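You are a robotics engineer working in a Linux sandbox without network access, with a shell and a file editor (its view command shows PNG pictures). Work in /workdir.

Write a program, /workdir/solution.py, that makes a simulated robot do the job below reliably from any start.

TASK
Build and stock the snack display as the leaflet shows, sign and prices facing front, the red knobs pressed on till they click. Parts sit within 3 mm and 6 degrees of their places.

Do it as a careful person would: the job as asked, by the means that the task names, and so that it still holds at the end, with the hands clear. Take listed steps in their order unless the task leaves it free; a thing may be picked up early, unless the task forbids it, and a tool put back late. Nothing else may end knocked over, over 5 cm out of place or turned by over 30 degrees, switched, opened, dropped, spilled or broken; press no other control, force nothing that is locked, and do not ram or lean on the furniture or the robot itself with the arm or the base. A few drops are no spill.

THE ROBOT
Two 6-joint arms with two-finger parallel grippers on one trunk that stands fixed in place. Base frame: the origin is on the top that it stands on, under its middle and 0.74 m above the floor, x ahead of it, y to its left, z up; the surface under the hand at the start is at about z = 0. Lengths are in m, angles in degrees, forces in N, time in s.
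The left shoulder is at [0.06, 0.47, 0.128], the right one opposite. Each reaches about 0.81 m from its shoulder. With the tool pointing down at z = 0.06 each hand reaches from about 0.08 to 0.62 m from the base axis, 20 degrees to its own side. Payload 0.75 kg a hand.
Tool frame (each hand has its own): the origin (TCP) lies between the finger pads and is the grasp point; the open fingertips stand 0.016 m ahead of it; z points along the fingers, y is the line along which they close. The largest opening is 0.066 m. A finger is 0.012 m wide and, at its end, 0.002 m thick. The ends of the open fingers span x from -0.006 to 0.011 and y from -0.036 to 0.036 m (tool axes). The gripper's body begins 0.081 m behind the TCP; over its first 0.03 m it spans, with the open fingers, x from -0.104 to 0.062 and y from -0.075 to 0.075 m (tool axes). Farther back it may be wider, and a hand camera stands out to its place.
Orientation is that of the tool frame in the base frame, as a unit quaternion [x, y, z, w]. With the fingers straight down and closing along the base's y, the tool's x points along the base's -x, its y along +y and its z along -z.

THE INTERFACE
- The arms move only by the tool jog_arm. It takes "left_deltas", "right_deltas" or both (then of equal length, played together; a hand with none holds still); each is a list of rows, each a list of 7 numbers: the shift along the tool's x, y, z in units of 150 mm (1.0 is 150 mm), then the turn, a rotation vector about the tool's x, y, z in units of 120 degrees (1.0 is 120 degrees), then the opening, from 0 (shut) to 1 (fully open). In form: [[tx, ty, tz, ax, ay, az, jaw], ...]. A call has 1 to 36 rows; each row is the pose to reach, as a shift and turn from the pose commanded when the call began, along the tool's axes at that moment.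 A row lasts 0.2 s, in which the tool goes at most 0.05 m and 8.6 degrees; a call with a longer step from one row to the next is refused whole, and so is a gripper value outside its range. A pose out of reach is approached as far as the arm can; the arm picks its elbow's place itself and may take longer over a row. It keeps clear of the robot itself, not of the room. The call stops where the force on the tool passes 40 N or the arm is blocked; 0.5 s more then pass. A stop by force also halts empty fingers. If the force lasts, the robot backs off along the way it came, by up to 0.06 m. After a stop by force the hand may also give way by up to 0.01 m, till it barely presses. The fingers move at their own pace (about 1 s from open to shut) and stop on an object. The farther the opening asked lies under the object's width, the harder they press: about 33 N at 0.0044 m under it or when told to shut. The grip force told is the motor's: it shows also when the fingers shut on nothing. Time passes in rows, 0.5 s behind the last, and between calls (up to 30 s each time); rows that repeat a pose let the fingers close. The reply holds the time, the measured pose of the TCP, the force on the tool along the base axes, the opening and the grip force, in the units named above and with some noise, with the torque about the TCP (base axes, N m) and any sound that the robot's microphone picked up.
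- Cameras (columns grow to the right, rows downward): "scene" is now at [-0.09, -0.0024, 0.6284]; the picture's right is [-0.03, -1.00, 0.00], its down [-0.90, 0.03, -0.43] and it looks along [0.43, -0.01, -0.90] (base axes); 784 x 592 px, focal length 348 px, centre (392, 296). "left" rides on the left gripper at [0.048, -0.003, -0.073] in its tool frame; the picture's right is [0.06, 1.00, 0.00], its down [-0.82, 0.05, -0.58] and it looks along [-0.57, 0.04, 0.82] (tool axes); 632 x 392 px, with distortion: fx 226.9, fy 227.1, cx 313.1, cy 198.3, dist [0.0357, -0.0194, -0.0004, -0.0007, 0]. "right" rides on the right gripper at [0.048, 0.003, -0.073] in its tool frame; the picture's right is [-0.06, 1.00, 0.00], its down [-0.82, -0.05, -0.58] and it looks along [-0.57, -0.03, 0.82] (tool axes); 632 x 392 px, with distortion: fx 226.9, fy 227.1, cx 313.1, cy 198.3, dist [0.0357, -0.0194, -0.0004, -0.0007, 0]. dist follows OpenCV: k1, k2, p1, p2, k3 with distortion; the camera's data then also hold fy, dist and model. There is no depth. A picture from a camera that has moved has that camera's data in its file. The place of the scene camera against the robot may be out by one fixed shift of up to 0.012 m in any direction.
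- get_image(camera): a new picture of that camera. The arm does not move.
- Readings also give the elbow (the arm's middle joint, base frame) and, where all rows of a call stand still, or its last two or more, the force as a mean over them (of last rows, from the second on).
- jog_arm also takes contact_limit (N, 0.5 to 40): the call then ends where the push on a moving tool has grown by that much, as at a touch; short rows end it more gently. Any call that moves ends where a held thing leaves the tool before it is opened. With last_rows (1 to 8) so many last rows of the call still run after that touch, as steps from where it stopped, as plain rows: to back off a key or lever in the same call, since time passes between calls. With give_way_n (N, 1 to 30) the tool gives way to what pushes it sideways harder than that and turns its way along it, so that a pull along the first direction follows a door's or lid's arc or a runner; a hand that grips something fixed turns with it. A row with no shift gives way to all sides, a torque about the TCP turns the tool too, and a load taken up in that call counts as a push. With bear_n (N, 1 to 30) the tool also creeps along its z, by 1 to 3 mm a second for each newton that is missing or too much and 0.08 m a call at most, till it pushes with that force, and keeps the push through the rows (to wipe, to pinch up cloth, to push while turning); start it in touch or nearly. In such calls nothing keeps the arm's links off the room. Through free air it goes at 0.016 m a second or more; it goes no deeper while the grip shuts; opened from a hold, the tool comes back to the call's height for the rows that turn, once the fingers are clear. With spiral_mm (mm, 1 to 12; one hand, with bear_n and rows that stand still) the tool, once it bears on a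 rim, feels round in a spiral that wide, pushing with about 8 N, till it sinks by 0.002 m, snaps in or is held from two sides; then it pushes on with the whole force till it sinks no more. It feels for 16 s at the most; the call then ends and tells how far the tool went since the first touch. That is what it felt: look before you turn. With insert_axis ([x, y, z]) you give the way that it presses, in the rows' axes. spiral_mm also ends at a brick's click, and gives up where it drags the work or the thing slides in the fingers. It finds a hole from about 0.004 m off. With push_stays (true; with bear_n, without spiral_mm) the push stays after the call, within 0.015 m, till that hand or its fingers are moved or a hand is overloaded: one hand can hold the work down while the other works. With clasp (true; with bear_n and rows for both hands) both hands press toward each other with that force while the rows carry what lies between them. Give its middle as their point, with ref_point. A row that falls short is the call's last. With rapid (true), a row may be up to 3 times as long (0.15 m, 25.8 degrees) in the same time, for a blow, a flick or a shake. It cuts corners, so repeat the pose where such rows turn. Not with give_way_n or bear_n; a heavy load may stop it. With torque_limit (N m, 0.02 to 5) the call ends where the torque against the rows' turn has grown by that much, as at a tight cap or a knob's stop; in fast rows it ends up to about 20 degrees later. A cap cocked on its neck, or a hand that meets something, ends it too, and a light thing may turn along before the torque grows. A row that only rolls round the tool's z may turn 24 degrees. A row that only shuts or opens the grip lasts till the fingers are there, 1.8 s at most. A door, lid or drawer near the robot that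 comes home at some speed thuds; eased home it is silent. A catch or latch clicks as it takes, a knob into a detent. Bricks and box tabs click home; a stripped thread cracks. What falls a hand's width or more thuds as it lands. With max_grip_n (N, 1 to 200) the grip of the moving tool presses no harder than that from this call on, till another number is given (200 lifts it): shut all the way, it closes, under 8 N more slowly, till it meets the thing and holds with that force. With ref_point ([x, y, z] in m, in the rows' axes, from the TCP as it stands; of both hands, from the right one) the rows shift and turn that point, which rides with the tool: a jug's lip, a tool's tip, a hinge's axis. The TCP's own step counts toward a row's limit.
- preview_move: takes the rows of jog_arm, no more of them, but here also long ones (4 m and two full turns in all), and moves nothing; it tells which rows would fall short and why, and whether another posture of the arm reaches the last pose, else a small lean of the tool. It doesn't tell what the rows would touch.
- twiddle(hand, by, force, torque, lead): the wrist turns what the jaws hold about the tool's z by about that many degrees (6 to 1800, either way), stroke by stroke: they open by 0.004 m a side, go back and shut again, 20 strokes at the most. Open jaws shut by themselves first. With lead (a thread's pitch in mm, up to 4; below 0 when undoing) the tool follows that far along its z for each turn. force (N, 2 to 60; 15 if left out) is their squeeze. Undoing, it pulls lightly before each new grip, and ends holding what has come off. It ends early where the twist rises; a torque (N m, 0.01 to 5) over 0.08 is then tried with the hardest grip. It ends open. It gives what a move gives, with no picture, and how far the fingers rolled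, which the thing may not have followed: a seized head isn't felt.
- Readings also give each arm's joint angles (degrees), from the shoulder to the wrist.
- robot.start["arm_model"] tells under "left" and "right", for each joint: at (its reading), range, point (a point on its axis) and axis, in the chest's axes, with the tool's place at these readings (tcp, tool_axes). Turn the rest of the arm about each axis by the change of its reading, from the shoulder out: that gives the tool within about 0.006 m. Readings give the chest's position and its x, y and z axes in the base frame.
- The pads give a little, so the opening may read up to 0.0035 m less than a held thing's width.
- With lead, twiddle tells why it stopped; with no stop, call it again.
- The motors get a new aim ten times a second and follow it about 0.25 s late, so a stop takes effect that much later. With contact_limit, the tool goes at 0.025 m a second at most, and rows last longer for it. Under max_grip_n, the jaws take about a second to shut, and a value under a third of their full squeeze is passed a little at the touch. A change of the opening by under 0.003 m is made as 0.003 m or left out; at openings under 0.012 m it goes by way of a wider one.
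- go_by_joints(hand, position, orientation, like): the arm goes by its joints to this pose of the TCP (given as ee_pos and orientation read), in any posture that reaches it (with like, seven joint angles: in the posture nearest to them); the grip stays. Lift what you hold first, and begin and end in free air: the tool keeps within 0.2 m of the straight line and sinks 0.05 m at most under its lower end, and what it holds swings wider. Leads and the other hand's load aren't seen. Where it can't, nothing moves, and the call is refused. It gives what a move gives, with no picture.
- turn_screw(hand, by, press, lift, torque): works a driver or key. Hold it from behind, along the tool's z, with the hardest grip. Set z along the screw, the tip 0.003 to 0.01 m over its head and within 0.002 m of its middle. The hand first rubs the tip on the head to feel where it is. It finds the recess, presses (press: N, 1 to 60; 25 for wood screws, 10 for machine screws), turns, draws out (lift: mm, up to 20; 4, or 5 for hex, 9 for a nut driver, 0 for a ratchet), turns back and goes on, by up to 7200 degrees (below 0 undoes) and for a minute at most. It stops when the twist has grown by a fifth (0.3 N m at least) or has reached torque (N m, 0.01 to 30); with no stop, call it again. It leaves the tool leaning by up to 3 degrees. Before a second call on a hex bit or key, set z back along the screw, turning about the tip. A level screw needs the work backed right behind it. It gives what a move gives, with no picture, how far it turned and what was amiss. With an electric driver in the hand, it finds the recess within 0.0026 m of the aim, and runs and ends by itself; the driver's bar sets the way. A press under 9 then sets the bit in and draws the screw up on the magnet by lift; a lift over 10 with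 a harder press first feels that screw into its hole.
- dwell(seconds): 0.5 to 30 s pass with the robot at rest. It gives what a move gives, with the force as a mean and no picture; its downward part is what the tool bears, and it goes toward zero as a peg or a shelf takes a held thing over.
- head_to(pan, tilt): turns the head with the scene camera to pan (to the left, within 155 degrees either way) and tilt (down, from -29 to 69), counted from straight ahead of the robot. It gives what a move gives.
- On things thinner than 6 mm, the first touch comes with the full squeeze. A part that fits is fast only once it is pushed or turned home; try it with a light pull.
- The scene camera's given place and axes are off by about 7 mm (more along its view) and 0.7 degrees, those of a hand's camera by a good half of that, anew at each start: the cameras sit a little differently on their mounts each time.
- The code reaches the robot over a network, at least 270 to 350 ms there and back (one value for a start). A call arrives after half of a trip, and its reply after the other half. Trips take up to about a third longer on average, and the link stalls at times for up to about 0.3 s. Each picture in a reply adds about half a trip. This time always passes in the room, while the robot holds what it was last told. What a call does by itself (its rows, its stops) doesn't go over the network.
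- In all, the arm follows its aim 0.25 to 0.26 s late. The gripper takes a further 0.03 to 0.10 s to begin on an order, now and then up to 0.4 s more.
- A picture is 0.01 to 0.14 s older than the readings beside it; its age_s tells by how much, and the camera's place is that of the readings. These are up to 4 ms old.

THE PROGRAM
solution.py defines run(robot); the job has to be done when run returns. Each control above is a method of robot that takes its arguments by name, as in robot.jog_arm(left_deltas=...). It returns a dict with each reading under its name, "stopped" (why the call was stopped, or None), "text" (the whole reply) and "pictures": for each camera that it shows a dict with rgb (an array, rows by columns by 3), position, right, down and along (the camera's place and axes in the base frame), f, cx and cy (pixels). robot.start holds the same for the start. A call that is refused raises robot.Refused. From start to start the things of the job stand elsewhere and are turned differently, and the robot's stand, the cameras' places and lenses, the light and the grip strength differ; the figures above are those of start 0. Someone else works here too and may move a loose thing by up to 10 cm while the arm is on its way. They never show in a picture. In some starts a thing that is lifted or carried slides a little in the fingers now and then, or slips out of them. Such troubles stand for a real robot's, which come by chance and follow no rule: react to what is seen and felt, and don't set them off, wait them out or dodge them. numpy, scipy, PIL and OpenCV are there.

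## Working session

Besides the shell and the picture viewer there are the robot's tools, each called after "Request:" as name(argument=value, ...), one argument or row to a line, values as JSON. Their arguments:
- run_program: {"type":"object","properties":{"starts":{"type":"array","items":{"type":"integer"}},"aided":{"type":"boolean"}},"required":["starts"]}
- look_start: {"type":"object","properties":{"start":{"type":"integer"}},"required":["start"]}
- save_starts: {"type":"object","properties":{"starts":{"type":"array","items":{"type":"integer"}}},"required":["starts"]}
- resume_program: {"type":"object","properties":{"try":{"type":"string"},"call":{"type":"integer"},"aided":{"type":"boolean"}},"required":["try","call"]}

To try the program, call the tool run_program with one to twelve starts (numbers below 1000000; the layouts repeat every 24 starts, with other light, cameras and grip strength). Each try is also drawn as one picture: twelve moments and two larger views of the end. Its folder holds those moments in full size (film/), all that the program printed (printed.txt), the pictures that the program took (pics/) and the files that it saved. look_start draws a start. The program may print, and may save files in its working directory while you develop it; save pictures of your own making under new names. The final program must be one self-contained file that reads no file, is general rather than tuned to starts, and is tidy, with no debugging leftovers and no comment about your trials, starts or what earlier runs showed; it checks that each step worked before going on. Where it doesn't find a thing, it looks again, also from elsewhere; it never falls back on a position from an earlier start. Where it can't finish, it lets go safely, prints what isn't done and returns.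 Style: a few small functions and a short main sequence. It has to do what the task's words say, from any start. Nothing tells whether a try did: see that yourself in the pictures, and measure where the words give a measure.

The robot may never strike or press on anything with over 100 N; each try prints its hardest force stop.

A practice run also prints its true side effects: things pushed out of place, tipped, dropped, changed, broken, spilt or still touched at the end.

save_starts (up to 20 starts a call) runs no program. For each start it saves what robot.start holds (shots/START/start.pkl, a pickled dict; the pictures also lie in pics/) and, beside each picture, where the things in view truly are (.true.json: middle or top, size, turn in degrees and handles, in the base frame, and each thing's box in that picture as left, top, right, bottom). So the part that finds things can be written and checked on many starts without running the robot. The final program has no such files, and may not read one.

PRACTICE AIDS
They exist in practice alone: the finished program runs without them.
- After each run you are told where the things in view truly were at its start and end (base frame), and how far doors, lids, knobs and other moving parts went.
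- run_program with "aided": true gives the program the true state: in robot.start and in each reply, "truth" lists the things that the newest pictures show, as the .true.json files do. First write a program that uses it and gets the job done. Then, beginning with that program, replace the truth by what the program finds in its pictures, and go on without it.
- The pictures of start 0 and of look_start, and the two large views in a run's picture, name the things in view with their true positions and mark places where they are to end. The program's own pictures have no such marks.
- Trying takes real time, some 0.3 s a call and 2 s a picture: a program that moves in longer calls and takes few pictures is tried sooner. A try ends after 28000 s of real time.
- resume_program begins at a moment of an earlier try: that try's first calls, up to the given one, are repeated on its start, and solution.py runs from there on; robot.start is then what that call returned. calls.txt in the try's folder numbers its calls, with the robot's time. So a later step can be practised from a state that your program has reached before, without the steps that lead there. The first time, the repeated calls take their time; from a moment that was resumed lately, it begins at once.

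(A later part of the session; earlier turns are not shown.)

```bash
cd /workdir; cat src/d_vision.py src/e_world.py
```

```text
# ---------------------------------------------------------------- pictures, and the fit of an outline to them

TABLE_RGB, TABLE_HUE = np.array([178, 130, 85], np.float32), 51
# Each colour as ramps (rises from, to; falls from, to) over hue in degrees, chroma and log brightness.
ANY = (-1e4, -1e3, 1e3, 1e4)
TINTS = {
    'pink': ((-60, -45, -10, 0), (0.25, 0.5, 1.4, 1.7), ANY),
    'red': ((-12, -4, 18, 30), (0.65, 1.0, 8, 9), ANY),
    'yellow': ((60, 68, 92, 100), (0.6, 0.9, 8, 9), ANY),
    'green': ((100, 112, 155, 170), (0.25, 0.45, 8, 9), ANY),
    'blue': ((180, 195, 245, 260), (0.1, 0.3, 8, 9), ANY),
    'white': (ANY, (-2, -1, 0.16, 0.26), (4.65, 4.95, 8, 9)),
    'black': (ANY, (-2, -1, 0.16, 0.28), (0, 1, 4.8, 5.1)),
    'dark': (ANY, ANY, (0, 1, 4.3, 4.7)),
    'tan': ((54, 60, 78, 88), (0.18, 0.3, 0.75, 1.0), (4.0, 4.4, 8, 9)),
    'table': ((28, 38, 54, 59), (0.2, 0.3, 0.65, 0.8), (3.9, 4.3, 8, 9)),
}


def ramp(values, a, b, c, d):
    return np.clip(np.minimum((values - a) / (b - a), (d - values) / (d - c)), 0, 1)


def hue_chroma_light(rgb):
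    log = np.log(rgb + 8)
    a, b = log[..., 0] - log[..., 1] - 0.02, log[..., 1] - log[..., 2] - 0.05
    return (np.arctan2(b, a) / DEG + 90) % 360 - 90, np.hypot(a, b), log.max(-1)


def wooden(rgb, around, leeway):
    hue, chroma, light = hue_chroma_light(rgb)
    return (abs(hue - around) < leeway) & (abs(chroma - 0.46) < 0.22) & (light > 4.3)


def table_hue(rgb):
    """The hue of the table near each pixel, which drifts with the light."""
    hue, around = hue_chroma_light(rgb)[0], TABLE_HUE
    for leeway in (13, 8, 7):
        wood = wooden(rgb, around, leeway).astype(np.float32)
        around = (cv2.GaussianBlur(wood * hue, (0, 0), 8) + 0.02 * TABLE_HUE) / (cv2.GaussianBlur(wood, (0, 0), 8) + 0.02)
    return around


def lookup(image, pixels):
    """Interpolates an image at a table of pixels."""
    pixels = pixels.astype(np.float32)
    return cv2.remap(image, pixels[..., 0], pixels[..., 1], cv2.INTER_LINEAR, borderMode=cv2.BORDER_REPLICATE)


def pose_of_picture(data):
    return pose(Rotation.from_matrix(np.array([data['right'], data['down'], data['along']]).T), data['position'])


class View:
    """What a camera can show."""

    def __init__(self, data, camera):
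        self.camera, self.focal, self.centre = camera, data['f'], np.array([data['cx'], data['cy']])
        self.size, self.covered = np.array(data['rgb'].shape[1::-1]), np.zeros(data['rgb'].shape[:2], np.uint8)

    def project(self, points):
        return self.centre + self.focal * points[..., :2] / np.maximum(points[..., 2:], 0.01)

    def shows(self, pixels, border=5):
        inside = np.all((pixels > border) & (pixels < self.size - 1 - border), -1)
        column, row = np.moveaxis(np.where(inside[..., None], pixels, 0).round().astype(int), -1, 0)
        return inside & (self.covered[row, column] == 0)


class Picture(View):
    """An undistorted picture, balanced so that the table has its usual colour."""

    def __init__(self, data, camera):
        super().__init__(data, camera)
        rgb, self.cache = data['rgb'], {}
        if 'dist' in data:
            lens, plain = (np.array([[self.focal, 0, data['cx']], [0, fy, data['cy']], [0, 0, 1]]) for fy in (data['fy'], self.focal))
            maps = cv2.initUndistortRectifyMap(lens, np.array(data['dist']), None, plain, rgb.shape[1::-1], cv2.CV_32FC1)
            rgb = cv2.remap(rgb, *maps, cv2.INTER_CUBIC, borderMode=cv2.BORDER_REPLICATE)
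        rgb = cv2.GaussianBlur(rgb.astype(np.float32), (0, 0), 0.7)
        small = cv2.resize(rgb, None, fx=0.25, fy=0.25, interpolation=cv2.INTER_AREA)
        for leeway in (18, 9):
            wood = wooden(small * camera.gain, TABLE_HUE, leeway) & (small[..., 0] < 245)
            if wood.mean() > 0.12:
                camera.gain = TABLE_RGB / np.median(small[wood], 0)
        self.rgb = rgb * camera.gain
        hue, chroma, light = hue_chroma_light(cv2.GaussianBlur(self.rgb, (0, 0), 0.7))
        drift = cv2.resize(table_hue(small * camera.gain), tuple(self.size)) - TABLE_HUE
        self.colours = hue - drift * (abs(hue - 60) < 30), chroma, light
        ray = unit(TABLE_RGB)
        self.vivid = 2 * self.rgb - (self.rgb @ ray)[..., None] * ray

    def tint(self, colour):
        """How much each pixel looks like the colour."""
        if colour not in self.cache:
            self.cache[colour] = np.prod([ramp(v, *r) for v, r in zip(self.colours, TINTS[colour])], 0).astype(np.float32)
        return self.cache[colour]

    def softened(self, colour, scale):
        if (colour, scale) not in self.cache:
            self.cache[colour, scale] = cv2.GaussianBlur(np.dstack([self.vivid, self.tint(colour)]), (0, 0), 0.5 * scale)
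        return self.cache[colour, scale]


def contrast(a, b):
    """Colour difference, as it would be in good light."""
    return norm(a - b) * 200 / (70 + (a + b).sum(-1) / 6)


def behind(planes, eye, points, margin):
    """Which points a convex solid, grown by margin, hides from the eye."""
    slope = (points - eye) @ planes[:, :3].T + 1e-12
    share = (planes[:, 3] + margin - planes[:, :3] @ eye) / slope
    return np.where(slope < 0, share, 0).max(1).clip(0) < np.where(slope > 0, share, 1).min(1).clip(None, 1)


class Outline:
    """The points of a shape's edges that a picture can show, with their pixels and outward normals."""

    def __init__(self, picture, shape, M, screens=(), gap=3.0):
        eye = inv(M)[:3, 3]
        facing = (shape.normals * (eye - shape.points)[:, None]).sum(-1) > 0
        rim = facing[:, 0] != facing[:, 1]
        k = np.nonzero(rim | (facing.all(1) & shape.sharp))[0]
        seen = carry(M, shape.points[k])
        along = picture.project(seen + shape.steps[k] @ M[:3, :3].T) - picture.project(seen)
        walked = np.floor(np.cumsum(np.minimum(norm(along) / gap, 1)))
        keep = (np.diff(walked, prepend=0) > 0) & (seen[:, Z] > 0.02)
        k, seen, along = k[keep], seen[keep], along[keep]
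        keep = np.ones(len(k), bool)
        for planes in shape.planes:
            keep &= ~behind(planes, eye, shape.points[k], -0.2 * MM)
        self.whole = max(keep.sum(), 1)
        keep &= picture.shows(picture.project(seen))
        for planes, N, margin in screens:
            keep[keep] = ~behind(planes, N[:3, 3], carry(N, seen[keep]), margin)
        k, seen, along = k[keep], seen[keep], along[keep]
        self.points, self.pixels, self.outer = shape.points[k], picture.project(seen), rim[k] & shape.painted[k]
        across = unit(along)[:, ::-1] * [1, -1]
        outward = picture.project(seen + MM * shape.normals[k].sum(1) @ M[:3, :3].T) - self.pixels
        self.normals = across * np.where((across * outward).sum(1) < 0, -1, 1)[:, None]
        ray = np.c_[self.normals, -(self.normals * seen[:, :2]).sum(1) / seen[:, Z]] * picture.focal / seen[:, 2:] @ M[:3, :3]
        self.slopes = np.c_[ray, np.cross(self.points, ray)]
        if not shape.turns:
            self.slopes[:, 5] = 0

    def __len__(self):
        return len(self.points)


def agreement(picture, colour, outline, poses, scale):
    """For each pose, how well the outline lies on edges that have the part's colour inside."""
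    pixels = picture.project(carry(poses, outline.points))
    inner, outer = (lookup(picture.softened(colour, scale), pixels + s * (scale + 0.4) * outline.normals) for s in (-1, 1))
    edge = contrast(inner[..., :3], outer[..., :3])
    edge /= edge + 30
    marks = np.where(outline.outer, edge * (0.3 + 0.7 * inner[..., 3]) + 0.6 * (inner[..., 3] - outer[..., 3]), 0.8 * edge)
    return np.where(picture.shows(pixels, 2), marks, 0.25).mean(-1)


def search(picture, shape, colour, M, cov, screens, draws=500):
    """Narrows a cloud of poses, drawn from the doubt about M, down on the best agreement; returns the step from M."""
    values, vectors = np.linalg.eigh(cov)
    root = vectors * np.sqrt(values.clip(0))
    mean, spread = np.zeros(6), np.eye(6) * 2.0
    for _ in range(7):
        outline = Outline(picture, shape, M @ motion(root @ mean), screens, 4.0)
        if len(outline) < 8:
            break
        scatter = np.median(norm(outline.slopes @ root @ np.linalg.cholesky(spread)))
        if scatter < 0.6:
            break
        cloud = RANDOM.multivariate_normal(mean, spread, draws, method='cholesky')
        thickness = picture.focal * 2 * np.median(shape.blocks[:, 3:5].min(1)) / norm(carry(M, outline.points)).mean()
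        scale = int(2 ** np.clip(np.round(np.log2(min(scatter / 2.5, thickness / 4))), 0, 3))
        marks = agreement(picture, colour, outline, M @ motion(cloud @ root.T), scale) - 0.004 * (cloud ** 2).sum(1)
        best = cloud[np.argsort(-marks)[:draws // 25]]
        weights = np.linspace(1, 0.1, len(best)) ** 2
        mean = np.average(best, 0, weights)
        spread = 1.3 * np.cov(best.T, aweights=weights) + 0.06 * spread
    return root @ mean


def nearest_edges(picture, outline, reach):
    """How far along its normal each outline point finds an edge, and how clear that is."""
    offsets = np.arange(-reach - 1.5, reach + 1.6, 0.5)
    lines = outline.pixels[:, None] + offsets[:, None] * outline.normals[:, None]
    beside = (outline.normals[:, ::-1] * [1, -1])[:, None]
    profile = sum(lookup(picture.vivid, lines + k * beside) for k in (-1, 0, 1)) / 3
    rise = norm(profile[:, 4:] - profile[:, :-4])
    before, here, after = rise[:, :-2], rise[:, 1:-1], rise[:, 2:]
    strength = contrast(profile[:, 5:-1], profile[:, 1:-5]) * (here >= before) * (here > after)
    at = np.arange(len(outline)), (strength / (strength + 25) * np.exp(-0.5 * (offsets[3:-3] / (0.6 * reach)) ** 2)).argmax(1)
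    between = (before[at] - after[at]) / (before[at] - 2 * here[at] + after[at] - 1e-6)
    return offsets[3:-3][at[1]] + 0.25 * between.clip(-1, 1), ((strength[at] - 5) / 15).clip(0, 1)


class Fit:
    """The pose near M in which a shape's outline matches a picture, and what that tells beyond the prior."""

    NOISE, SWELL, FLOOR = 0.7, 0.3, doubt(0.12, 0.12, 0.08, 0.08)

    def __init__(self, picture, shape, colour, M, cov, screens=(), draws=500):
        self.step = search(picture, shape, colour, M, cov, screens, draws) if draws else np.zeros(6)
        self.edges = self.shown = self.count = 0
        for reach in (4, 3, 2, 2):
            self.outline = outline = Outline(picture, shape, M @ motion(self.step), screens)
            if len(outline) < 8:
                return
            weights = self.settle(outline, *nearest_edges(picture, outline, reach), reach, cov)
        self.pose = M @ motion(self.step)
        self.count, self.shown, self.edges = len(outline), len(outline) / outline.whole, weights.mean()
        inside = lookup(picture.tint(colour), (outline.pixels - 2 * outline.normals)[None])[0]
        self.paint = inside[outline.outer].mean() if outline.outer.any() else 0.5
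        self.surprise = self.step @ np.linalg.solve(cov + np.linalg.inv(self.information + 1e-3 * np.eye(6)), self.step)

    def settle(self, outline, distances, clarity, reach, cov):
        """Robust least squares on the edges; all outer edges may swell together, as blur and glare make them."""
        slopes = np.c_[outline.slopes, outline.outer]
        aims = distances + outline.slopes @ self.step
        swell = 0.0
        for _ in range(5):
            weights = clarity / (1 + ((aims - slopes @ np.r_[self.step, swell]) / (0.45 * reach)) ** 2) ** 2
            H, b = (slopes.T * weights) @ slopes / self.NOISE ** 2, (slopes.T * weights) @ aims / self.NOISE ** 2
            H[6, 6] += self.SWELL ** -2
            information, pull = H[:6, :6] - np.outer(H[6, :6], H[6, :6]) / H[6, 6], b[:6] - H[6, :6] * b[6] / H[6, 6]
            self.step = cov @ np.linalg.solve(np.eye(6) + information @ cov, pull)
            swell = (b[6] - H[6, :6] @ self.step) / H[6, 6]
        damping = np.linalg.inv(np.eye(6) + information @ self.FLOOR)
        self.information, self.pull = damping @ information, damping @ pull
        return weights


# ---------------------------------------------------------------- the things in the room, and the survey that finds them

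def balls(rows):
    return np.array(rows, float) * MM


PALM_BALLS = balls([(-2, y, -92, 21) for y in (-60, -36, -12, 12, 36, 60)] + [
    (-14, 0, -113, 31), (20, 0, -97, 12), (34, 0, -85, 9), (52, 0, -82, 13), (-74, 0, -112, 29), (-98, 0, -112, 28),
    (-50, 0, -122, 22), (-5, 0, -155, 40), (0, 0, -200, 42)])
FINGER_BALLS = balls([(x, 1, 15, 1) for x in (1, 5, 9.5)] + [(x, 2.9, 8, 2.3) for x in (-1, 4.5, 10)]
                     + [(x, 5, 0, 3.5) for x in (-2.5, 4, 10.5)] + [(x, 7.5, -10, 5) for x in (-5, 3, 11)]
                     + [(x, 10.8, -22, 7) for x in (-7.5, 2, 11.5)] + [(x, 14, -35, 9.5) for x in (-11, 1, 12)]
                     + [(x, 18, z, 13) for x in (-16, 0, 15) for z in (-52, -68)])
BODY_BLOCKS = np.array([post(45, 0, 30), post(38, 0, 700)]
                       + [b for s in (-1, 1) for b in (post(105, 0, 25, 60, s * 470), post(70, 0, 165, 60, s * 470), block(160, 110, 0, 60, -70, s * 470))])
RESTING = {kind: [np.eye(4)] + [spin(axis, angle * DEG) for axis, angle in others] for kind, others in {
    'plinth': (), 'mast': [(X, 91)], 'header': [(X, 90)], 'knob': [(X, 105)], 'riser': [(X, 90)],
    'shelf': [(X, 90)], 'bag': [(X, 90), (Y, 90)], 'tag': [(X, 90), (Y, 90)]}.items()}


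# Half the thickness, a printed and a bare patch (x and z, mm) of the front, and the mix of colours that the ink raises.
PRINTS = {'tag': (7, (np.r_[-11:12:2], (18, 20, 22, 24)), (np.r_[-11:12:2], (7, 9, 11))),
          'header': (3, (np.r_[-44:45:4], (37, 40, 43, 46)), (np.r_[-80:-61:3, 62:81:3], (41, 44, 47)))}
INKS = {'yellow': (1, -1, 0), 'pink': (-1, 1, 0), 'green': (0, -1, 1), 'blue': (1, 0, -1)}
PALM = slice(len(PALM_BALLS))
FINGERS, LINKS = slice(PALM.stop, PALM.stop + 2 * len(FINGER_BALLS)), slice(-11, -2)
COARSE = [0, 5, 9, 11, 13, 14, -6, -8, -10]


def finger_frames(width):
    return [shift(y=width / 2), np.diag([1.0, -1, 1, 1]) @ shift(y=width / 2)]


def arm_balls(side, q, width):
    """Middles and radii of balls that hold an arm; the palm's come first, then the fingers', then the links'."""
    frames = links(side, q)
    hand = np.vstack([PALM_BALLS[:, :3]] + [carry(T, FINGER_BALLS[:, :3]) for T in finger_frames(width)])
    forearm, upper = np.outer(np.linspace(0, 0.26, 7), [0, 0, 1]), np.outer([0.29, 0.22, 0.15, 0.08], [0, 0, 1])
    return (np.concatenate([carry(frames[-1], hand), carry(frames[2], forearm), carry(frames[1], upper)], -2),
            np.r_[PALM_BALLS[:, 3], FINGER_BALLS[:, 3], FINGER_BALLS[:, 3], np.full(11, 0.04)])


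def lay(shape, T):
    """Shifts a turned shape so that it rests on the table, its middle over the origin."""
    middle = carry(T, shape.middle[None])[0]
    return shift(-middle[X], -middle[Y], -carry(T, shape.corners)[:, Z].min()) @ T


class Camera(Frame):
    def __init__(self, belief, parent, data, cov):
        self.nominal = (inv(parent.pose()) if parent else np.eye(4)) @ pose_of_picture(data)
        super().__init__(belief, parent, self.nominal, cov)
        self.view, self.gain = View(data, self), np.ones(3, np.float32)


class World:
    def __init__(self, joints, pictures):
        self.belief = belief = Filter()
        self.tools = {side: Tool(belief, side, joints[side]) for side in SIDES}
        self.widths = dict.fromkeys(SIDES, OPENING)
        self.cameras = {side: Camera(belief, tool, pictures[side], doubt(3, 4, 0.4, 0.4)) for side, tool in self.tools.items()}
        self.cameras['scene'] = Camera(belief, None, pictures['scene'], doubt(8, 10, 0.7, 0.7))
        self.parts = [Part(belief, *entry) for entry in KIT]
        self.plinth, self.leaflet = self.parts[0], None

    def known(self, but=()):
        return [part for part in self.parts if part.known and part not in but]

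    def loose(self):
        return [part for part in self.known() if not part.parent]

    def picture(self, name, data):
        camera = self.cameras[name]
        picture = Picture(data, camera)
        if camera.parent:
            camera.parent.move_to(inverse(name, pose_of_picture(data) @ inv(camera.nominal)))
        else:
            camera.local, camera.nominal = pose_of_picture(data) @ inv(camera.nominal) @ camera.local, pose_of_picture(data)
            self.cover_robot(picture)
        return picture

    def align_camera(self, picture):
        """Finds how a hand's camera sits on its mount, from the outline of the fingers."""
        tool = picture.camera.parent
        M, rows, cov = self.belief.relation(tool, picture.camera)
        fit = Fit(picture, fingers(self.widths[tool.side]), 'dark', M, cov + doubt(1.5, 1.5, 0.2, 0.2))
        if fit.count and fit.edges > 0.7:
            damping = np.linalg.inv(np.eye(6) + fit.information @ doubt(0.5, 0.5, 0.5, 0.5))
            self.belief.update(rows, damping @ fit.information, damping @ fit.pull)

    def cover_robot(self, picture):
        """Marks the pixels of the scene picture that the robot may fill."""
        M = inv(picture.camera.pose())
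        for side, tool in self.tools.items():
            middles, radii = arm_balls(side, tool.q, self.widths[side])
            for seen, radius in zip(carry(M, middles), radii):
                if seen[Z] > 0.1:
                    cv2.circle(picture.covered, picture.project(seen).astype(int), int(picture.focal * (radius + 0.012) / seen[Z]), 1, -1)
        for x, y, z, dx, dy, dz, radius in np.delete(BODY_BLOCKS, 1, 0):
            corners = faces_of(prism(rect(2 * dx, 2 * dy, x, y, radius) / MM, 0, 2 * dz / MM))[0].reshape(-1, 3)
            cv2.fillConvexPoly(picture.covered, cv2.convexHull(picture.project(carry(M, corners)).astype(np.int32)), 1)

    def screens(self, picture, part, reach=0.4):
        """The convex solids that may stand between the camera and a part."""
        C, found = picture.camera.pose(), []
        for other in self.known([part]):
            N = inv(other.pose()) @ C
            if norm(other.middle() - part.middle()) < reach:
                axes = np.vstack([np.eye(3), -np.eye(3)])
                found += [(np.c_[axes, axes @ b[:3] + np.tile(b[3:6], 2)], N, -0.4 * MM) for b in other.shape.blocks]
        tool = picture.camera.parent
        if tool:
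            found += [(planes, picture.camera.local, 0.7 * MM) for planes in fingers(self.widths[tool.side], True).planes]
        return found

    def outline(self, view, part):
        return Outline(view, part.shape, inv(view.camera.pose()) @ part.pose(), self.screens(view, part))

    def sight(self, side, T, parts, points):
        """How much of the parts a hand's camera would see around each of the points, with the hand at T."""
        tool = self.tools[side]
        here, tool.q = tool.q, tool.reading_for(T)
        seen = np.vstack([carry(part.pose(), self.outline(self.cameras[side].view, part).points) for part in parts])
        tool.q = here
        return np.exp(-norm(seen - points[:, None]) / (35 * MM)).sum(1)

    def fit(self, picture, part, leeway=0):
        M, _, cov = self.belief.relation(part, picture.camera)
        A = adjoint(inv(M))
        return Fit(picture, part.shape, part.colour, M, cov + leeway * A @ doubt(2, 2, 0.5, 0.5) @ A.T, self.screens(picture, part))

    def accept(self, picture, part, fit):
        self.belief.update(self.belief.relation(part, picture.camera)[1], fit.information, fit.pull)
        if part.kind in PRINTS and not part.parent and picture.camera.parent:
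            part.print_votes += self.print_vote(picture, part)
            if part.print_votes < 0:
                part.print_votes *= -1
                part.turn(spin(Z, np.pi))

    def print_vote(self, picture, part):
        """Above 0 where the face in view, printed or bare, agrees with the believed front."""
        M, (y, *patches) = inv(picture.camera.pose()) @ part.pose(), PRINTS[part.kind]
        eye = inv(M)[:3, 3]
        front, squareness, inks = -np.sign(eye[Y]), abs(unit(eye - part.shape.middle)[Y]), []
        for xs, zs in patches:
            seen = carry(M, np.stack(np.meshgrid(xs, -front * y, zs), -1).reshape(-1, 3) * MM)
            shown = picture.shows(picture.project(seen))
            for planes, N, margin in self.screens(picture, part):
                shown &= ~behind(planes, N[:3, 3], carry(N, seen), margin + 2 * MM)
            if shown.mean() < 0.6 or squareness < 0.25:
                return 0.0
            inks.append(np.log(lookup(picture.rgb, picture.project(seen[shown])[None])[0].mean(0) + 8) @ INKS[part.colour])
        return front * np.clip((inks[0] - inks[1] - 0.09) / 0.09, -1, 1) * min(0.16 * squareness / (eye @ eye), 1.5)

    def track(self, picture, subjects=()):
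        """Fits the known parts in view; tells for each whether it is there, or leaves it out where the picture cannot tell."""
        views, verdicts = [], {}
        for part in self.known():
            outline = self.outline(picture, part)
            if len(outline) > 15 and (part in subjects or len(outline) > min(0.3 * outline.whole, 80)):
                views.append((len(outline) * (2 if part in subjects else 1), part))
        parts = [part for _, part in sorted(views, key=lambda view: -view[0])]
        parts = [part for k, part in enumerate(parts) if k < 8 or part in subjects or not picture.camera.parent]
        for part in parts + [part for part in parts if part in subjects]:
            if not verdicts.get(part) and (verdict := self.confirm(picture, part, part in subjects and picture.camera.parent)) is not None:
                verdicts[part] = verdict
        return verdicts

    def confirm(self, picture, part, thorough=False):
        """Takes in the fit of a part if it is there; None where the picture cannot tell."""
        fit = self.fit(picture, part)
        if thorough and fit.edges < 0.68 and (wider := self.fit(picture, part, 1)).edges > fit.edges + 0.1:
            fit = wider
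        if fit.count and fit.edges > (0.42 if fit.paint > 0.25 or part.kind == 'plinth' else 0.58) and fit.surprise < 40:
            self.accept(picture, part, fit)
            return True
        return False if fit.count > 25 and fit.shown > 0.2 else None


def on_table(picture, pixels):
    C = picture.camera.pose()
    rays = np.c_[(pixels - picture.centre) / picture.focal, np.ones(len(pixels))] @ C[:3, :3].T
    return C[:3, 3] - rays * C[Z, 3] / rays[:, 2:]


def find_leaflet(world, picture):
    """Fits a white sheet that leans back on its long edge, and returns the pixels of the ends of that edge with the lean."""
    def pixels(sheets, points):
        x, y, turn, lean, width = sheets.T
        T = inv(picture.camera.pose()) @ shift(x, y) @ spin(Z, turn - 90 * DEG) @ spin(X, -lean)
        return picture.project(carry(T, width[:, None, None] * np.c_[points[:, 0], 0 * points[:, 0], points[:, 1] + 0.355]))

    def whiteness(sheets, *rings):
        at = pixels(sheets, np.vstack(rings))
        return np.where(picture.shows(at), lookup(white, at), 0.4).mean(1)

    def ring(grown):
        corners = rect(1 + 2 * grown, 0.71 + 2 * grown)
        return np.linspace(corners, np.roll(corners, 1, 0), 14).reshape(-1, 2)

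    white = picture.tint('white').copy()
    for part in world.known():
        erase(white, picture, part, 0.4 * (part is not world.plinth))
    usual, leeway = np.array([0.5, 0, 0, 30 * DEG, 0.41]), np.array([0.08, 0.3, 5 * DEG, 4 * DEG, 0.015])
    mean, spread = np.zeros(5), np.eye(5)
    for band in np.geomspace(0.12, 0.012, 10):
        cloud = RANDOM.multivariate_normal(mean, spread, 1500, method='cholesky')
        sheets = usual + cloud * leeway
        marks = whiteness(sheets, ring(-band), ring(-band / 2), ring(-0.15)) - whiteness(sheets, ring(band / 2), ring(band))
        best = cloud[np.argsort(0.004 * (cloud ** 2).sum(1) - marks)[:50]]
        mean, spread = best.mean(0), 1.5 * np.cov(best.T) + 0.1 * spread
    if marks.max() < 0.25:
        return None
    sheet = usual + mean * leeway
    return pixels(sheet[None], np.array([[-0.5, -0.355], [0.5, -0.355]]))[0], sheet[3]


def leaflet_block(world):
    """The pose and block that hold the leaning leaflet."""
    foot, lean = world.leaflet
    left, right = on_table(world.cameras['scene'].view, foot)
    T = shift(*(left + right) / 2) @ spin(Z, np.arctan2(*(right - left)[1::-1])) @ spin(X, 3 * DEG - lean)
    return T, block(norm(right - left) / MM + 16, 150, -5, 320, y=72)


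def free_table(world, step):
    """A grid over the table top."""
    grid = np.stack(np.meshgrid(np.arange(-0.08, 0.72, step), np.arange(-0.62, 0.62, step), [0]), -1).reshape(-1, 3)
    if world.leaflet:
        T, b = leaflet_block(world)
        local = carry(inv(T), grid)
        grid = grid[(abs(local[:, X]) > b[3] + 0.2 * local[:, Y]) | (local[:, Y] < -0.012)]
    return grid


def likely_poses(picture, evidence, shape, resting, grid, count):
    """The places and turns on the table in which the shape covers the most evidence."""
    M = inv(picture.camera.pose())
    samples = shape.points[RANDOM.choice(len(shape.points), 60)] * 0.85 + shape.middle * 0.15
    evidence = evidence - 0.8 * cv2.blur(evidence.clip(0), (int(1500 * np.ptp(shape.corners, axis=0)[Y]) + 15,) * 2)
    found = []
    for k, rest in enumerate(resting):
        rest = lay(shape, rest)
        middles = picture.project(carry(M, grid + carry(rest, shape.middle[None])))
        near = lookup(cv2.dilate(cv2.blur(evidence, (3, 3)), np.ones((9, 9))), middles[:len(middles) // 2 * 2].reshape(2, -1, 2)).ravel() > 0.2
        places = grid[:len(near)][near & picture.shows(middles[:len(near)])]
        places = places[RANDOM.permutation(len(places))[:2500]]
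        turns = [0] if not shape.turns and not k else np.arange(0, 360 if k or shape.turns == 1 else 180, 10) * DEG
        for T in spin(Z, turns) @ rest if len(places) else ():
            pixels = picture.project(carry(M, places[:, None] + carry(T, samples)))
            marks = (lookup(evidence, pixels) * picture.shows(pixels)).mean(1)
            found += [(marks[i], shift(*places[i]) @ T) for i in np.argsort(-marks)[:60]]
    chosen = []
    for mark, T in sorted(found, key=lambda entry: -entry[0]):
        if mark < 0.02 or len(chosen) == count:
            break
        if all(norm(carry(T, shape.middle[None]) - carry(U, shape.middle[None])) > 0.018 or norm(step_of(inv(U) @ T)[3:]) > 25 * DEG for U in chosen):
            chosen.append(T)
    return chosen


def erase(image, picture, part, value=0):
    for hull in part.shape.hulls:
        ring = cv2.convexHull(picture.project(carry(inv(picture.camera.pose()) @ part.pose(), hull)).round().astype(np.int32))
        cv2.fillConvexPoly(image, ring, value)
        cv2.polylines(image, [ring], True, value, 3)


def ground(world, points):
    """The height of the table or of the plinth under points."""
    over = abs(carry(inv(world.plinth.pose()), points)[:, :2]) < world.plinth.shape.blocks[0, 3:5]
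    return over.all(1) * world.plinth.known * PLATE * MM


def detect(world, picture, part, least=0.45):
    """Looks for a part anywhere on the table, among the pixels that no known part explains; a doubted one may have tipped over."""
    evidence = picture.tint(part.colour) - picture.tint('table')
    positive = evidence.clip(0)
    for other in world.known([part, world.plinth] if part.doubted else [part]):
        erase(positive, picture, other)
    evidence = positive + evidence.clip(None, 0)
    screens, C, fits = world.screens(picture, part, np.inf), picture.camera.pose(), []
    grid = free_table(world, 0.008 if part is world.plinth else 0.004)
    if part.known and not (part.doubted and picture.camera.parent):
        grid = grid[norm(grid - part.middle() * [1, 1, 0]) < 0.14]
    if part is not world.plinth:
        grid[:, Z] = ground(world, grid)
    for T in likely_poses(picture, evidence, part.shape, RESTING[part.kind][:None if part.doubted else 1], grid, 10 if part.doubted else 6):
        if part is world.plinth and part.known and T[:3, X] @ part.pose()[:3, X] < 0:
            T = T @ spin(Z, np.pi)
        A = adjoint(inv(T) @ shift(*carry(T, part.shape.middle[None])[0]))
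        fit = Fit(picture, part.shape, part.colour, inv(C) @ T, A @ doubt(4, 1.5, 0.4, 7) @ A.T, screens, 150)
        if fit.count and fit.outline.outer.any():
            fresh = lookup(positive, (fit.outline.pixels - 2 * fit.outline.normals)[None])[0][fit.outline.outer].mean()
            fits.append((fit.edges * min(1, 1.5 * fresh) * min(1, 0.4 + fit.shown), fit))
    mark, fit = max(fits, key=lambda entry: entry[0], default=(0, None))
    if mark < least:
        return False
    T = C @ fit.pose
    rest = min((lay(part.shape, R) for R in RESTING[part.kind]), key=lambda R: norm(R[Z, :3] - T[Z, :3]))
    turn, middle = T[:3, :3] @ rest[:3, :3].T, carry(T, part.shape.middle[None])
    height = 0 if part is world.plinth else ground(world, middle)[0]
    part.stand(shift(*middle[0, :2], height) @ spin(Z, np.arctan2(turn[Y, X], turn[X, X])) @ rest, 30, 20)
    world.accept(picture, part, retarget(fit, inv(C) @ part.pose()))
    return True


def retarget(fit, M):
    """States a fit's finding relative to another prior pose."""
    fit.pull = fit.pull - fit.information @ (fit.step - step_of(inv(M) @ fit.pose))
    return fit
```

```bash
cd /workdir; cat src/f_plan.py
```

```text
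# ---------------------------------------------------------------- planning: grips, places to regrip, and ways between them

LIFT, PICK_PLAY, PUT_PLAY, REGRIP = 35 * MM, 7 * MM, 2.5 * MM, 2.5
ALIKE = {kind: spin(Z, np.arange(0, 360, 360 if kind in PRINTS else 180 if shape.turns else 15) * DEG) for kind, shape in SHAPES.items()}


class Grip:
    """A pose of the tool on a part, with the fingers' opening there, and how far back they are clear of the part."""

    def __init__(self, kind, pose, width, cost):
        self.pose, self.width, self.cost = pose, width, cost
        points = carry(inv(pose), SHAPES[kind].points)
        between = abs(points[:, X] - 2 * MM) < 10 * MM - 0.3 * points[:, Z].clip(-0.06, 0)
        self.back = np.clip(26 * MM - points[between, Z].min(), 25 * MM, 60 * MM)
        self.sound = np.all(Room([(inv(pose), b) for b in SHAPES[kind].blocks]).gaps(PALM_BALLS[:, :3]) > PALM_BALLS[:, 3] + 4 * MM)


def hold(width, spots, ahead, headings, leans, cost=0.0, best=0):
    """Grips that pinch the spots (x, z) with the fingers' point ahead of the TCP; with a lean above 0 the camera is on top."""
    return [(shift(x * MM, 0, z * MM) @ spin(Z, heading * DEG) @ spin(Y, np.pi + lean * DEG) @ shift(-2 * MM, 0, -ahead * MM),
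             width * MM, cost + ((lean - best) / 50) ** 2) for x, z in spots for heading in headings for lean in leans]


def both(x, z):
    return [(-x, z), (x, z)]


LEANS, SLIGHT = range(-60, 61, 10), range(-30, 31, 10)
HOLDS = {
    'mast': hold(18, [(0, 75), (0, 100), (0, 130)], 0, [0], range(40, 91, 10), best=60)
            + hold(18, [(0, 130)], 0, [0], range(-70, -39, 10), 2, best=-50) + hold(12, [(0, 195)], 0, [0], LEANS, 8),
    'header': hold(6, [(0, 40)], 0, [0, 180], LEANS) + hold(6, both(35, 40), 0, [0, 180], LEANS, 0.3) + hold(6, both(65, 40), 0, [0, 180], LEANS, 1),
    'knob': hold(27, [(0, 18.5)], 3, [0], range(-60, 1, 10), best=-15) + hold(27, [(0, 18.5)], 3, [0], range(10, 61, 10), 1.5),
    'riser': hold(28, [(0, 30)], 3, [0], LEANS),
    'shelf': hold(40, [(0, 16)], 5, [0], LEANS) + hold(40, both(33, 16), 5, [0], LEANS, 0.3) + hold(40, both(66, 16), 5, [0], LEANS, 3)
             + hold(13, both(33, 20), 8, [90], SLIGHT, 1) + hold(27.5, both(106.25, 20), 8, [90], SLIGHT, 4),
    'bag': hold(52, [(0, 45)], 5, [90], LEANS) + hold(52, [(0, 68)], 8, [90], LEANS, 0.3) + hold(26, [(0, 33)], 5, [0], LEANS, 0.5)
           + hold(3.3, [(0, 76.5)], 11, [0], range(-50, 51, 10), 2),
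    'tag': hold(36, [(0, 25)], 8, [90, 270], LEANS) + hold(36, [(0, 27)], 11, [90, 270], range(-15, 16, 5), 1) + hold(14, [(0, 25)], 8, [0, 180], LEANS, 0.3),
}


def opening_for(width, play):
    return min(width + 2 * play, OPENING)


class Room:
    """The blocks that a moving arm has to keep clear of."""

    def __init__(self, placed):
        blocks = np.array([b for _, b in placed])
        self.frames = inv(np.array([T for T, _ in placed]) @ shift(*blocks[:, :3].T)).astype(np.float32)
        self.halves, self.radii = blocks[:, None, 3:6].astype(np.float32), blocks[:, 6:].astype(np.float32)

    @classmethod
    def of(cls, world, but=()):
        placed = [(np.eye(4), b) for b in BODY_BLOCKS] + [(part.pose(), b) for part in world.known(but) for b in part.shape.blocks]
        return cls(placed + [leaflet_block(world)] if world.leaflet else placed)

    def distances(self, points, chosen):
        beyond = abs(carry(self.frames[chosen], points.astype(np.float32))) - self.halves[chosen]
        x, y, z = beyond[..., X] + self.radii[chosen], beyond[..., Y] + self.radii[chosen], beyond[..., Z]
        flat = np.hypot(x.clip(0), y.clip(0)) + np.minimum(np.maximum(x, y), 0) - self.radii[chosen]
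        return np.hypot(flat.clip(0), z.clip(0)) + np.minimum(np.maximum(flat, z), 0)

    def gaps(self, points):
        """How far each point is from the nearest block, as long as that is under 0.08 m."""
        flat = points.reshape(-1, 3)
        middle = flat.mean(0)
        near = self.distances(middle[None], slice(None))[:, 0] < norm(flat - middle).max() + 0.08
        return self.distances(flat, near).min(0, initial=1).reshape(points.shape[:-1])


def arm_gaps(room, side, q, width, floor=0.0):
    """The least gap of the palm and links, and that of the fingers."""
    middles, radii = arm_balls(side, q, width)
    gaps = [np.minimum(room.gaps(middles[..., k, :]), middles[..., k, Z] - floor) - radii[k] for k in (PALM, FINGERS, LINKS)]
    return np.minimum(gaps[0].min(-1), gaps[2].min(-1)), gaps[1].min(-1)


def widest_play(world, side, part, grip):
    """How far the fingers can open where they stand, and still back out freely."""
    room, q = Room.of(world, [part]), inverse(side, world.tools[side].pose() @ shift(z=-np.linspace(0, grip.back, 4)))
    plays = [play for play in np.arange(3, 9) * MM if arm_gaps(room, side, q, opening_for(grip.width, play))[1].min() > 1.5 * MM]
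    return max(plays, default=PUT_PLAY)


def strain(q):
    """Grows towards the ends of the joints' ranges, and has no end beyond them."""
    near = np.exp(-np.minimum(q - JOINT_LOW, JOINT_HIGH - q).clip(-AT_A_PINCH) / (np.array([3, 5, 10, 10, 8, 10]) * DEG)).sum(-1)
    return np.where(within_limits(q), near, np.inf)


GRIPS = {kind: [grip for grip in (Grip(kind, *entry) for entry in entries) if grip.sound] for kind, entries in HOLDS.items()}


class Use:
    """How a hand takes or leaves a part at a place: with which grip, from which side of the part, and at what cost."""

    def __init__(self, side, grip, turn=None, cost=np.inf):
        self.side, self.grip, self.turn, self.cost = side, grip, turn, cost


def readings(world, side, T):
    tool = world.tools[side]
    return inverse(side, T) - tool.offsets(tool.q)


def rate(world, room, part, place, side, grip, rise=LIFT, play=PICK_PLAY):
    """The best way to use a grip at a place: free and easy on the joints, also on the ways back and up."""
    T = place @ ALIKE[part.kind] @ grip.pose
    stations = np.stack([T, T @ shift(z=-grip.back / 2), T @ shift(z=-grip.back), shift(z=rise / 2) @ T, shift(z=rise) @ T], 1)
    q = readings(world, side, stations)
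    costs = strain(q).max(1) + np.where(np.ptp(q, axis=1).max(1) < 60 * DEG, 0, np.inf)
    chosen = np.argsort(costs)[:np.isfinite(costs).sum()][:12]
    if not len(chosen):
        return Use(side, grip)
    palm, tips = (gaps.min(1) for gaps in arm_gaps(room, side, inverse(side, stations[chosen]), opening_for(grip.width, play)))
    costs = np.where((palm > 3 * MM) & (tips > 0), costs[chosen] + 3 * np.exp(-abs(palm) / (10 * MM)) + 3 * np.exp(-abs(tips) / (2 * MM)), np.inf)
    return Use(side, grip, ALIKE[part.kind][chosen[costs.argmin()]], costs.min())


def guess(world, room, part, places, side, grip):
    """Roughly what rate would find at each of many places; a few balls stand for the arm."""
    q = readings(world, side, places[:, None] @ ALIKE[part.kind][::1 + len(ALIKE[part.kind]) // 8] @ grip.pose)
    costs = strain(q) + 0.3 * RANDOM.random(q.shape[:-1])
    q, costs = q[np.arange(len(q)), costs.argmin(1)], costs.min(1)
    if (reached := np.isfinite(costs)).any():
        middles, radii = arm_balls(side, q[reached], grip.width)
        gaps = np.minimum(room.gaps(middles[:, COARSE]), middles[:, COARSE, Z]) - radii[COARSE]
        costs[reached] += 3 * np.exp(-gaps.min(1).clip(-25 * MM) / (10 * MM))
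    return costs


# The half sizes of what enters (mm), how far the part is tipped about y and x as it does, and how far it keeps off the wall (mm; below 0 over a pin).
ROUND = [(1, 0), (0.7, 0.7), (0, 1)]
TIPS = {'mast': (12, 12, 12 * np.array(ROUND), 1.5), 'header': (6, 6, [(0, 17)], -1.4), 'knob': (6, 6, 16 * np.array(ROUND), -1.5),
        'riser': (3, 3, 10 * np.array(ROUND), -0.5), 'shelf': (3, 3, [(0, 9)], -0.5), 'bag': (26, 13, [(5, 11)], 1.8), 'tag': (18, 7, [(7, 15)], 1.5)}
HEIGHTS = np.array([9, 4.5, 2, -1, -3.5, -6, -9])


def entry(kind, x, y):
    """A way into a seat, as poses over its mouth: the lowest point dips in beside the wall, leans on it, and the part rights itself."""
    half_x, half_y, _, margin = TIPS[kind]
    boxy = kind in ('bag', 'tag')
    tip = np.interp(HEIGHTS, [-9, 4.5, 9], [0, 1.5, 1.7]) * DEG
    aside = margin * np.interp(HEIGHTS, [-9, -4, 0, 4.5, 9], [0, 0.8, -1, -2.5, -2.5])[:, None] * (np.sign if boxy else unit)(np.array([x, y]))
    drop = tip * norm(np.array([half_x * x, half_y * y])) * (1.4 if boxy else 1)
    return shift(*aside.T * MM, (HEIGHTS + drop + (kind == 'knob') * (HEIGHTS > -5) * 2) * MM) @ motion(np.outer(tip, [0, 0, 0, -y, x, 0]))


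def best_entries(world, side, part, width, place):
    """Entries that are easy on the joints, turn none of them back, and keep clear; place gives the hand's poses for them."""
    room, rated = Room.of(world, [part]), []
    top = part.shape.outline[part.shape.outline[:, Z] > 20 * MM]
    tips = sorted({(s * x, t * y) for x, y in TIPS[part.kind][2] for s in (-1, 1) for t in (-1, 1)})
    for (x, y), scale in itertools.product(tips, (1, 0.6, 0.2)):
        way = entry(part.kind, x * scale, y * scale)
        poses = place(way)
        q = readings(world, side, poses)
        if within_limits(q).all():
            palm, pads = arm_gaps(room, side, inverse(side, poses), width)
            near = min(pads.min(), room.gaps(carry(poses[:3] @ part.local, top)).min() if part.kind != 'header' else 1)
            steps = np.diff(q[:5], axis=0)
            wavering = Arm.SLACK / DEG @ np.exp(-(steps * np.sign(steps.sum(0))).min(0).clip(0) / (0.2 * DEG))
            rated.append((strain(q).max() + 3 * np.exp(-palm.min() / (10 * MM)) + 3 * np.exp(-near / (2 * MM)) + wavering - 3 * scale, way))
    if not rated:
        raise Trouble(f'the {side} arm cannot tip the {part} into its place')
    rated.sort(key=lambda option: option[0])
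    return [way for cost, way in rated[:4] if cost < rated[0][0] + 1.5]


class Move:
    """One hand takes the part, and leaves it at its seat or at a spot on the table."""

    def __init__(self, cost, take, leave, spot=None):
        self.cost, self.side, self.grip, self.pick_turn, self.put_turn, self.spot = cost, take.side, take.grip, take.turn, leave.turn, spot


def cheapest(options):
    return min(options, key=lambda option: option.cost)


def plan_move(world, part, goal, rise, later=None):
    """The next move that gets a part to its goal, by way of a free spot on the table if no one grip suits both ends.

    With later, the room as it will be at the part's turn, the move ends at a spot where the part can wait for that.
    """
    room, choices = Room.of(world, [part]), list(itertools.product(SIDES, GRIPS[part.kind]))
    takes = [rate(world, room, part, part.pose(), *choice) for choice in choices]
    leaves = [rate(world, later or room, part, goal, *choice, rise, PUT_PLAY) for choice in choices]
    for take, leave in zip(takes, leaves):
        worn = sum(count * np.exp(-norm(step_of(inv(grip.pose) @ take.grip.pose)) / 0.3) for (side, grip), count in part.tried.items() if side == take.side)
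        take.cost, leave.cost = take.cost + 0.3 * take.grip.cost + worn, 2 * leave.cost + 0.7 * leave.grip.cost + worn
    if np.isinf(cheapest(leaves).cost):
        raise Trouble(f'no hand can bring the {part} to its place')
    if np.isinf(cheapest(takes).cost):
        raise Trouble(f'no hand can take the {part}')
    best = cheapest(Move(np.inf if later else take.cost + leave.cost, take, leave) for take, leave in zip(takes, leaves))
    for _ in range(4):
        if best.cost > cheapest(takes).cost + cheapest(leaves).cost + REGRIP + 1.5:
            best = cheapest([best] + regrips(world, (room, later or room), part, takes, leaves))
        if best.cost < FAR_FETCHED:
            break
    if np.isinf(best.cost):
        raise Trouble(f'there is no room to grip the {part} anew')
    return best


FAR_FETCHED = 50


def regrips(world, rooms, part, takes, leaves):
    """Moves to free spots, each with the cost of going on from there; a spot that leads no further is a last resort."""
    spots, ends = free_spots(world, rooms, part), []
    for room, uses in zip(rooms, (takes, leaves)):
        uses = sorted((use for use in uses if np.isfinite(use.cost)), key=lambda use: use.cost)[:60]
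        ends.append((uses, np.array([use.cost + guess(world, room, part, spots, use.side, use.grip) for use in uses])))
    detour = FAR_FETCHED + 20 * norm(spots[:, :3, 3] - world.plinth.middle())
    hopes = ends[0][1].min(0) + np.minimum(ends[1][1].min(0), detour) + RANDOM.exponential(0.5, len(spots))
    moves = []
    for k in np.argsort(hopes)[:min(14, np.isfinite(hopes).sum())]:
        best = []
        for room, (uses, costs) in zip(rooms, ends):
            rated = [(uses[i], rate(world, room, part, spots[k], uses[i].side, uses[i].grip)) for i in np.argsort(costs[:, k] + RANDOM.random(len(uses)))[:7]]
            best.append(min(((far.cost + here.cost, far, here) for far, here in rated), key=lambda entry: entry[0]))
        moves.append(Move(best[0][0] + REGRIP + min(best[1][0], detour[k]), *best[0][1:], spots[k]))
    return moves


def plan_rest(world, part, side, grip):
    """A move that leaves a held part upright on the table."""
    room = Room.of(world, [part])
    spots = free_spots(world, [room], part)
    costs = guess(world, room, part, spots, side, grip) + RANDOM.random(len(spots))
    uses = [(rate(world, room, part, spots[k], side, grip), spots[k]) for k in np.argsort(costs)[:25]]
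    move = cheapest(Move(use.cost, use, use, spot) for use, spot in uses)
    if np.isinf(move.cost):
        raise Trouble(f'there is no room to put the {part} down')
    return move


def free_spots(world, rooms, part, count=400):
    """Upright poses of the part on the table with free room around it, drawn mostly from where both arms reach."""
    grid = free_table(world, 0.01)
    grid = grid[(grid[:, X] > 0.05) & (grid[:, X] < 0.6) & (abs(grid[:, Y]) < 0.44)]
    grid = grid[np.argsort(abs(grid[:, Y]) - RANDOM.gumbel(0, 0.1, len(grid)))[:4 * count]]
    spots = shift(*grid.T) @ spin(Z, RANDOM.uniform(0, 2 * np.pi, len(grid)))
    foot = part.shape.outline[part.shape.outline[:, Z] < 8 * MM][::2]
    return spots[np.min([room.gaps(carry(spots, foot)) for room in rooms], (0, 2)) > 15 * MM][:count]


def viewpoints(world, side, target, count, toward=None):
    """Easy, free poses of the hand, well apart, from which its camera sees a point ahead of the fingers."""
    turns = spin(Z, RANDOM.uniform(0, 2 * np.pi, 600)) @ spin(Y, np.pi + RANDOM.uniform(-50, 40, 600) * DEG)
    T = shift(*target) @ turns @ shift(x=-0.005, z=-RANDOM.uniform(0.12, 0.25, 600))
    q = inverse(side, T)
    T, q = T[strain(q) < 0.7], q[strain(q) < 0.7]
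    clear = np.minimum(*arm_gaps(Room.of(world), side, q, OPENING, 0.075)) > 45 * MM if len(q) else []
    T, q, chosen = T[clear], q[clear], []
    costs = strain(q) + 0.2 * norm(q - world.tools[side].q) + 3 * norm(T[:, :3, 3] - target) + 2 * (1 + T[:, Z, Z])
    if toward is not None:
        costs += 4 * np.maximum(0, 0.65 - abs(unit((T @ world.cameras[side].local)[:, :3, 3] - target) @ toward))
    for _ in range(min(count, len(q))):
        chosen.append(costs.argmin())
        costs = costs + 3 * np.exp(-norm(q - q[chosen[-1]]) / (45 * DEG))
    return T[chosen]


class Route:
    """Finds a way through the joints' space that keeps the arm and its load clear of everything."""

    MARGIN = 25 * MM

    def __init__(self, world, side, width, load=None, floor=0.075):
        self.side, self.width, self.floor, self.room = side, width, floor, Room.of(world, [load])
        self.cargo = carry(load.local, load.shape.outline) if load else None

    def gaps(self, q):
        gaps = np.minimum(*arm_gaps(self.room, self.side, q, self.width, self.floor))
        if self.cargo is not None:
            points = carry(forward(self.side, q), self.cargo)
            gaps = np.minimum(gaps, np.minimum(self.room.gaps(points), points[..., Z] - self.floor + 0.03).min(-1))
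        return gaps

    def free(self, a, b):
        q = np.linspace(a, b, 2 + int(abs((b - a) * [1, 1, 0.9, 0.5, 0.5, 0.3]).sum() / (2.2 * DEG)))
        for some in (q[len(q) // 2:][:1], *np.array_split(q, 1 + len(q) // 12)):
            tips = forward(self.side, some)[:, :3, 3]
            needed = np.min([gap + 0.25 * norm(tips - end) - 0.002 for end, gap in self.ends], 0).clip(None, self.MARGIN)
            if np.any(self.gaps(some) < needed):
                return False
        return True

    def way_out(self, q, direction):
        """The straight way from a posture, along a direction, till the hand is well clear."""
        path = inverse(self.side, shift(*np.outer(np.arange(0, 0.14, 0.01), direction).T) @ forward(self.side, q))
        path = path[:np.argmin(np.r_[True, within_limits(path[1:]) & (abs(np.diff(path, axis=0)).max(1) < 12 * DEG), False])]
        gaps = self.gaps(path).clip(None, 0.8 * self.MARGIN)
        gaps = gaps[:np.argmax(np.r_[gaps < min(gaps[0], 4 * MM) - 2 * MM, True])]
        return list(path[:1 + np.argmax(gaps > gaps.max() - 2 * MM)])

    def detour(self, start, goal):
        """A random posture near the way from start to goal, mostly higher and drawn in."""
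        while True:
            share = RANDOM.choice([0, 1, RANDOM.random()])
            q = start + share * (goal - start)
            if RANDOM.random() < 0.5:
                q = inverse(self.side, shift(*RANDOM.normal([0, 0.02 * SIDES[self.side], 0.07], 0.05)) @ forward(self.side, q))
            else:
                q = q + RANDOM.normal([0, -14, 0, 0, 0, 0], [10, 12, 15, 15, 15, 15]) * DEG
            if within_limits(q) and np.all(q < JOINT_HIGH):
                return q

    def between(self, start, goal):
        """Grows a tree from each end till they meet, and returns the waypoints after start."""
        self.ends = [(forward(self.side, q)[:3, 3], self.gaps(q[None])[0]) for q in (start, goal)]
        if self.free(start, goal):
            return [goal]
        trees, found = ([[start]], [[goal]]), []
        for attempt in range(400):
            q = self.detour(start, goal)
            joined = []
            for tree in trees:
                nearest = sorted(tree, key=lambda branch: length(branch + [q]) + norm(branch[-1] - q))[:3]
                joined.append(next((branch for branch in nearest if self.free(branch[-1], q)), None))
                tree += [joined[-1] + [q]] if joined[-1] else []
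            if all(joined):
                found.append(joined[0] + [q] + joined[1][::-1])
            if len(found) > 2 or (found and attempt > 40):
                return min(found, key=length)[1:]
        raise Trouble(f'the {self.side} arm finds no free way')


def length(path):
    return norm(np.diff(path, axis=0)).sum()
```

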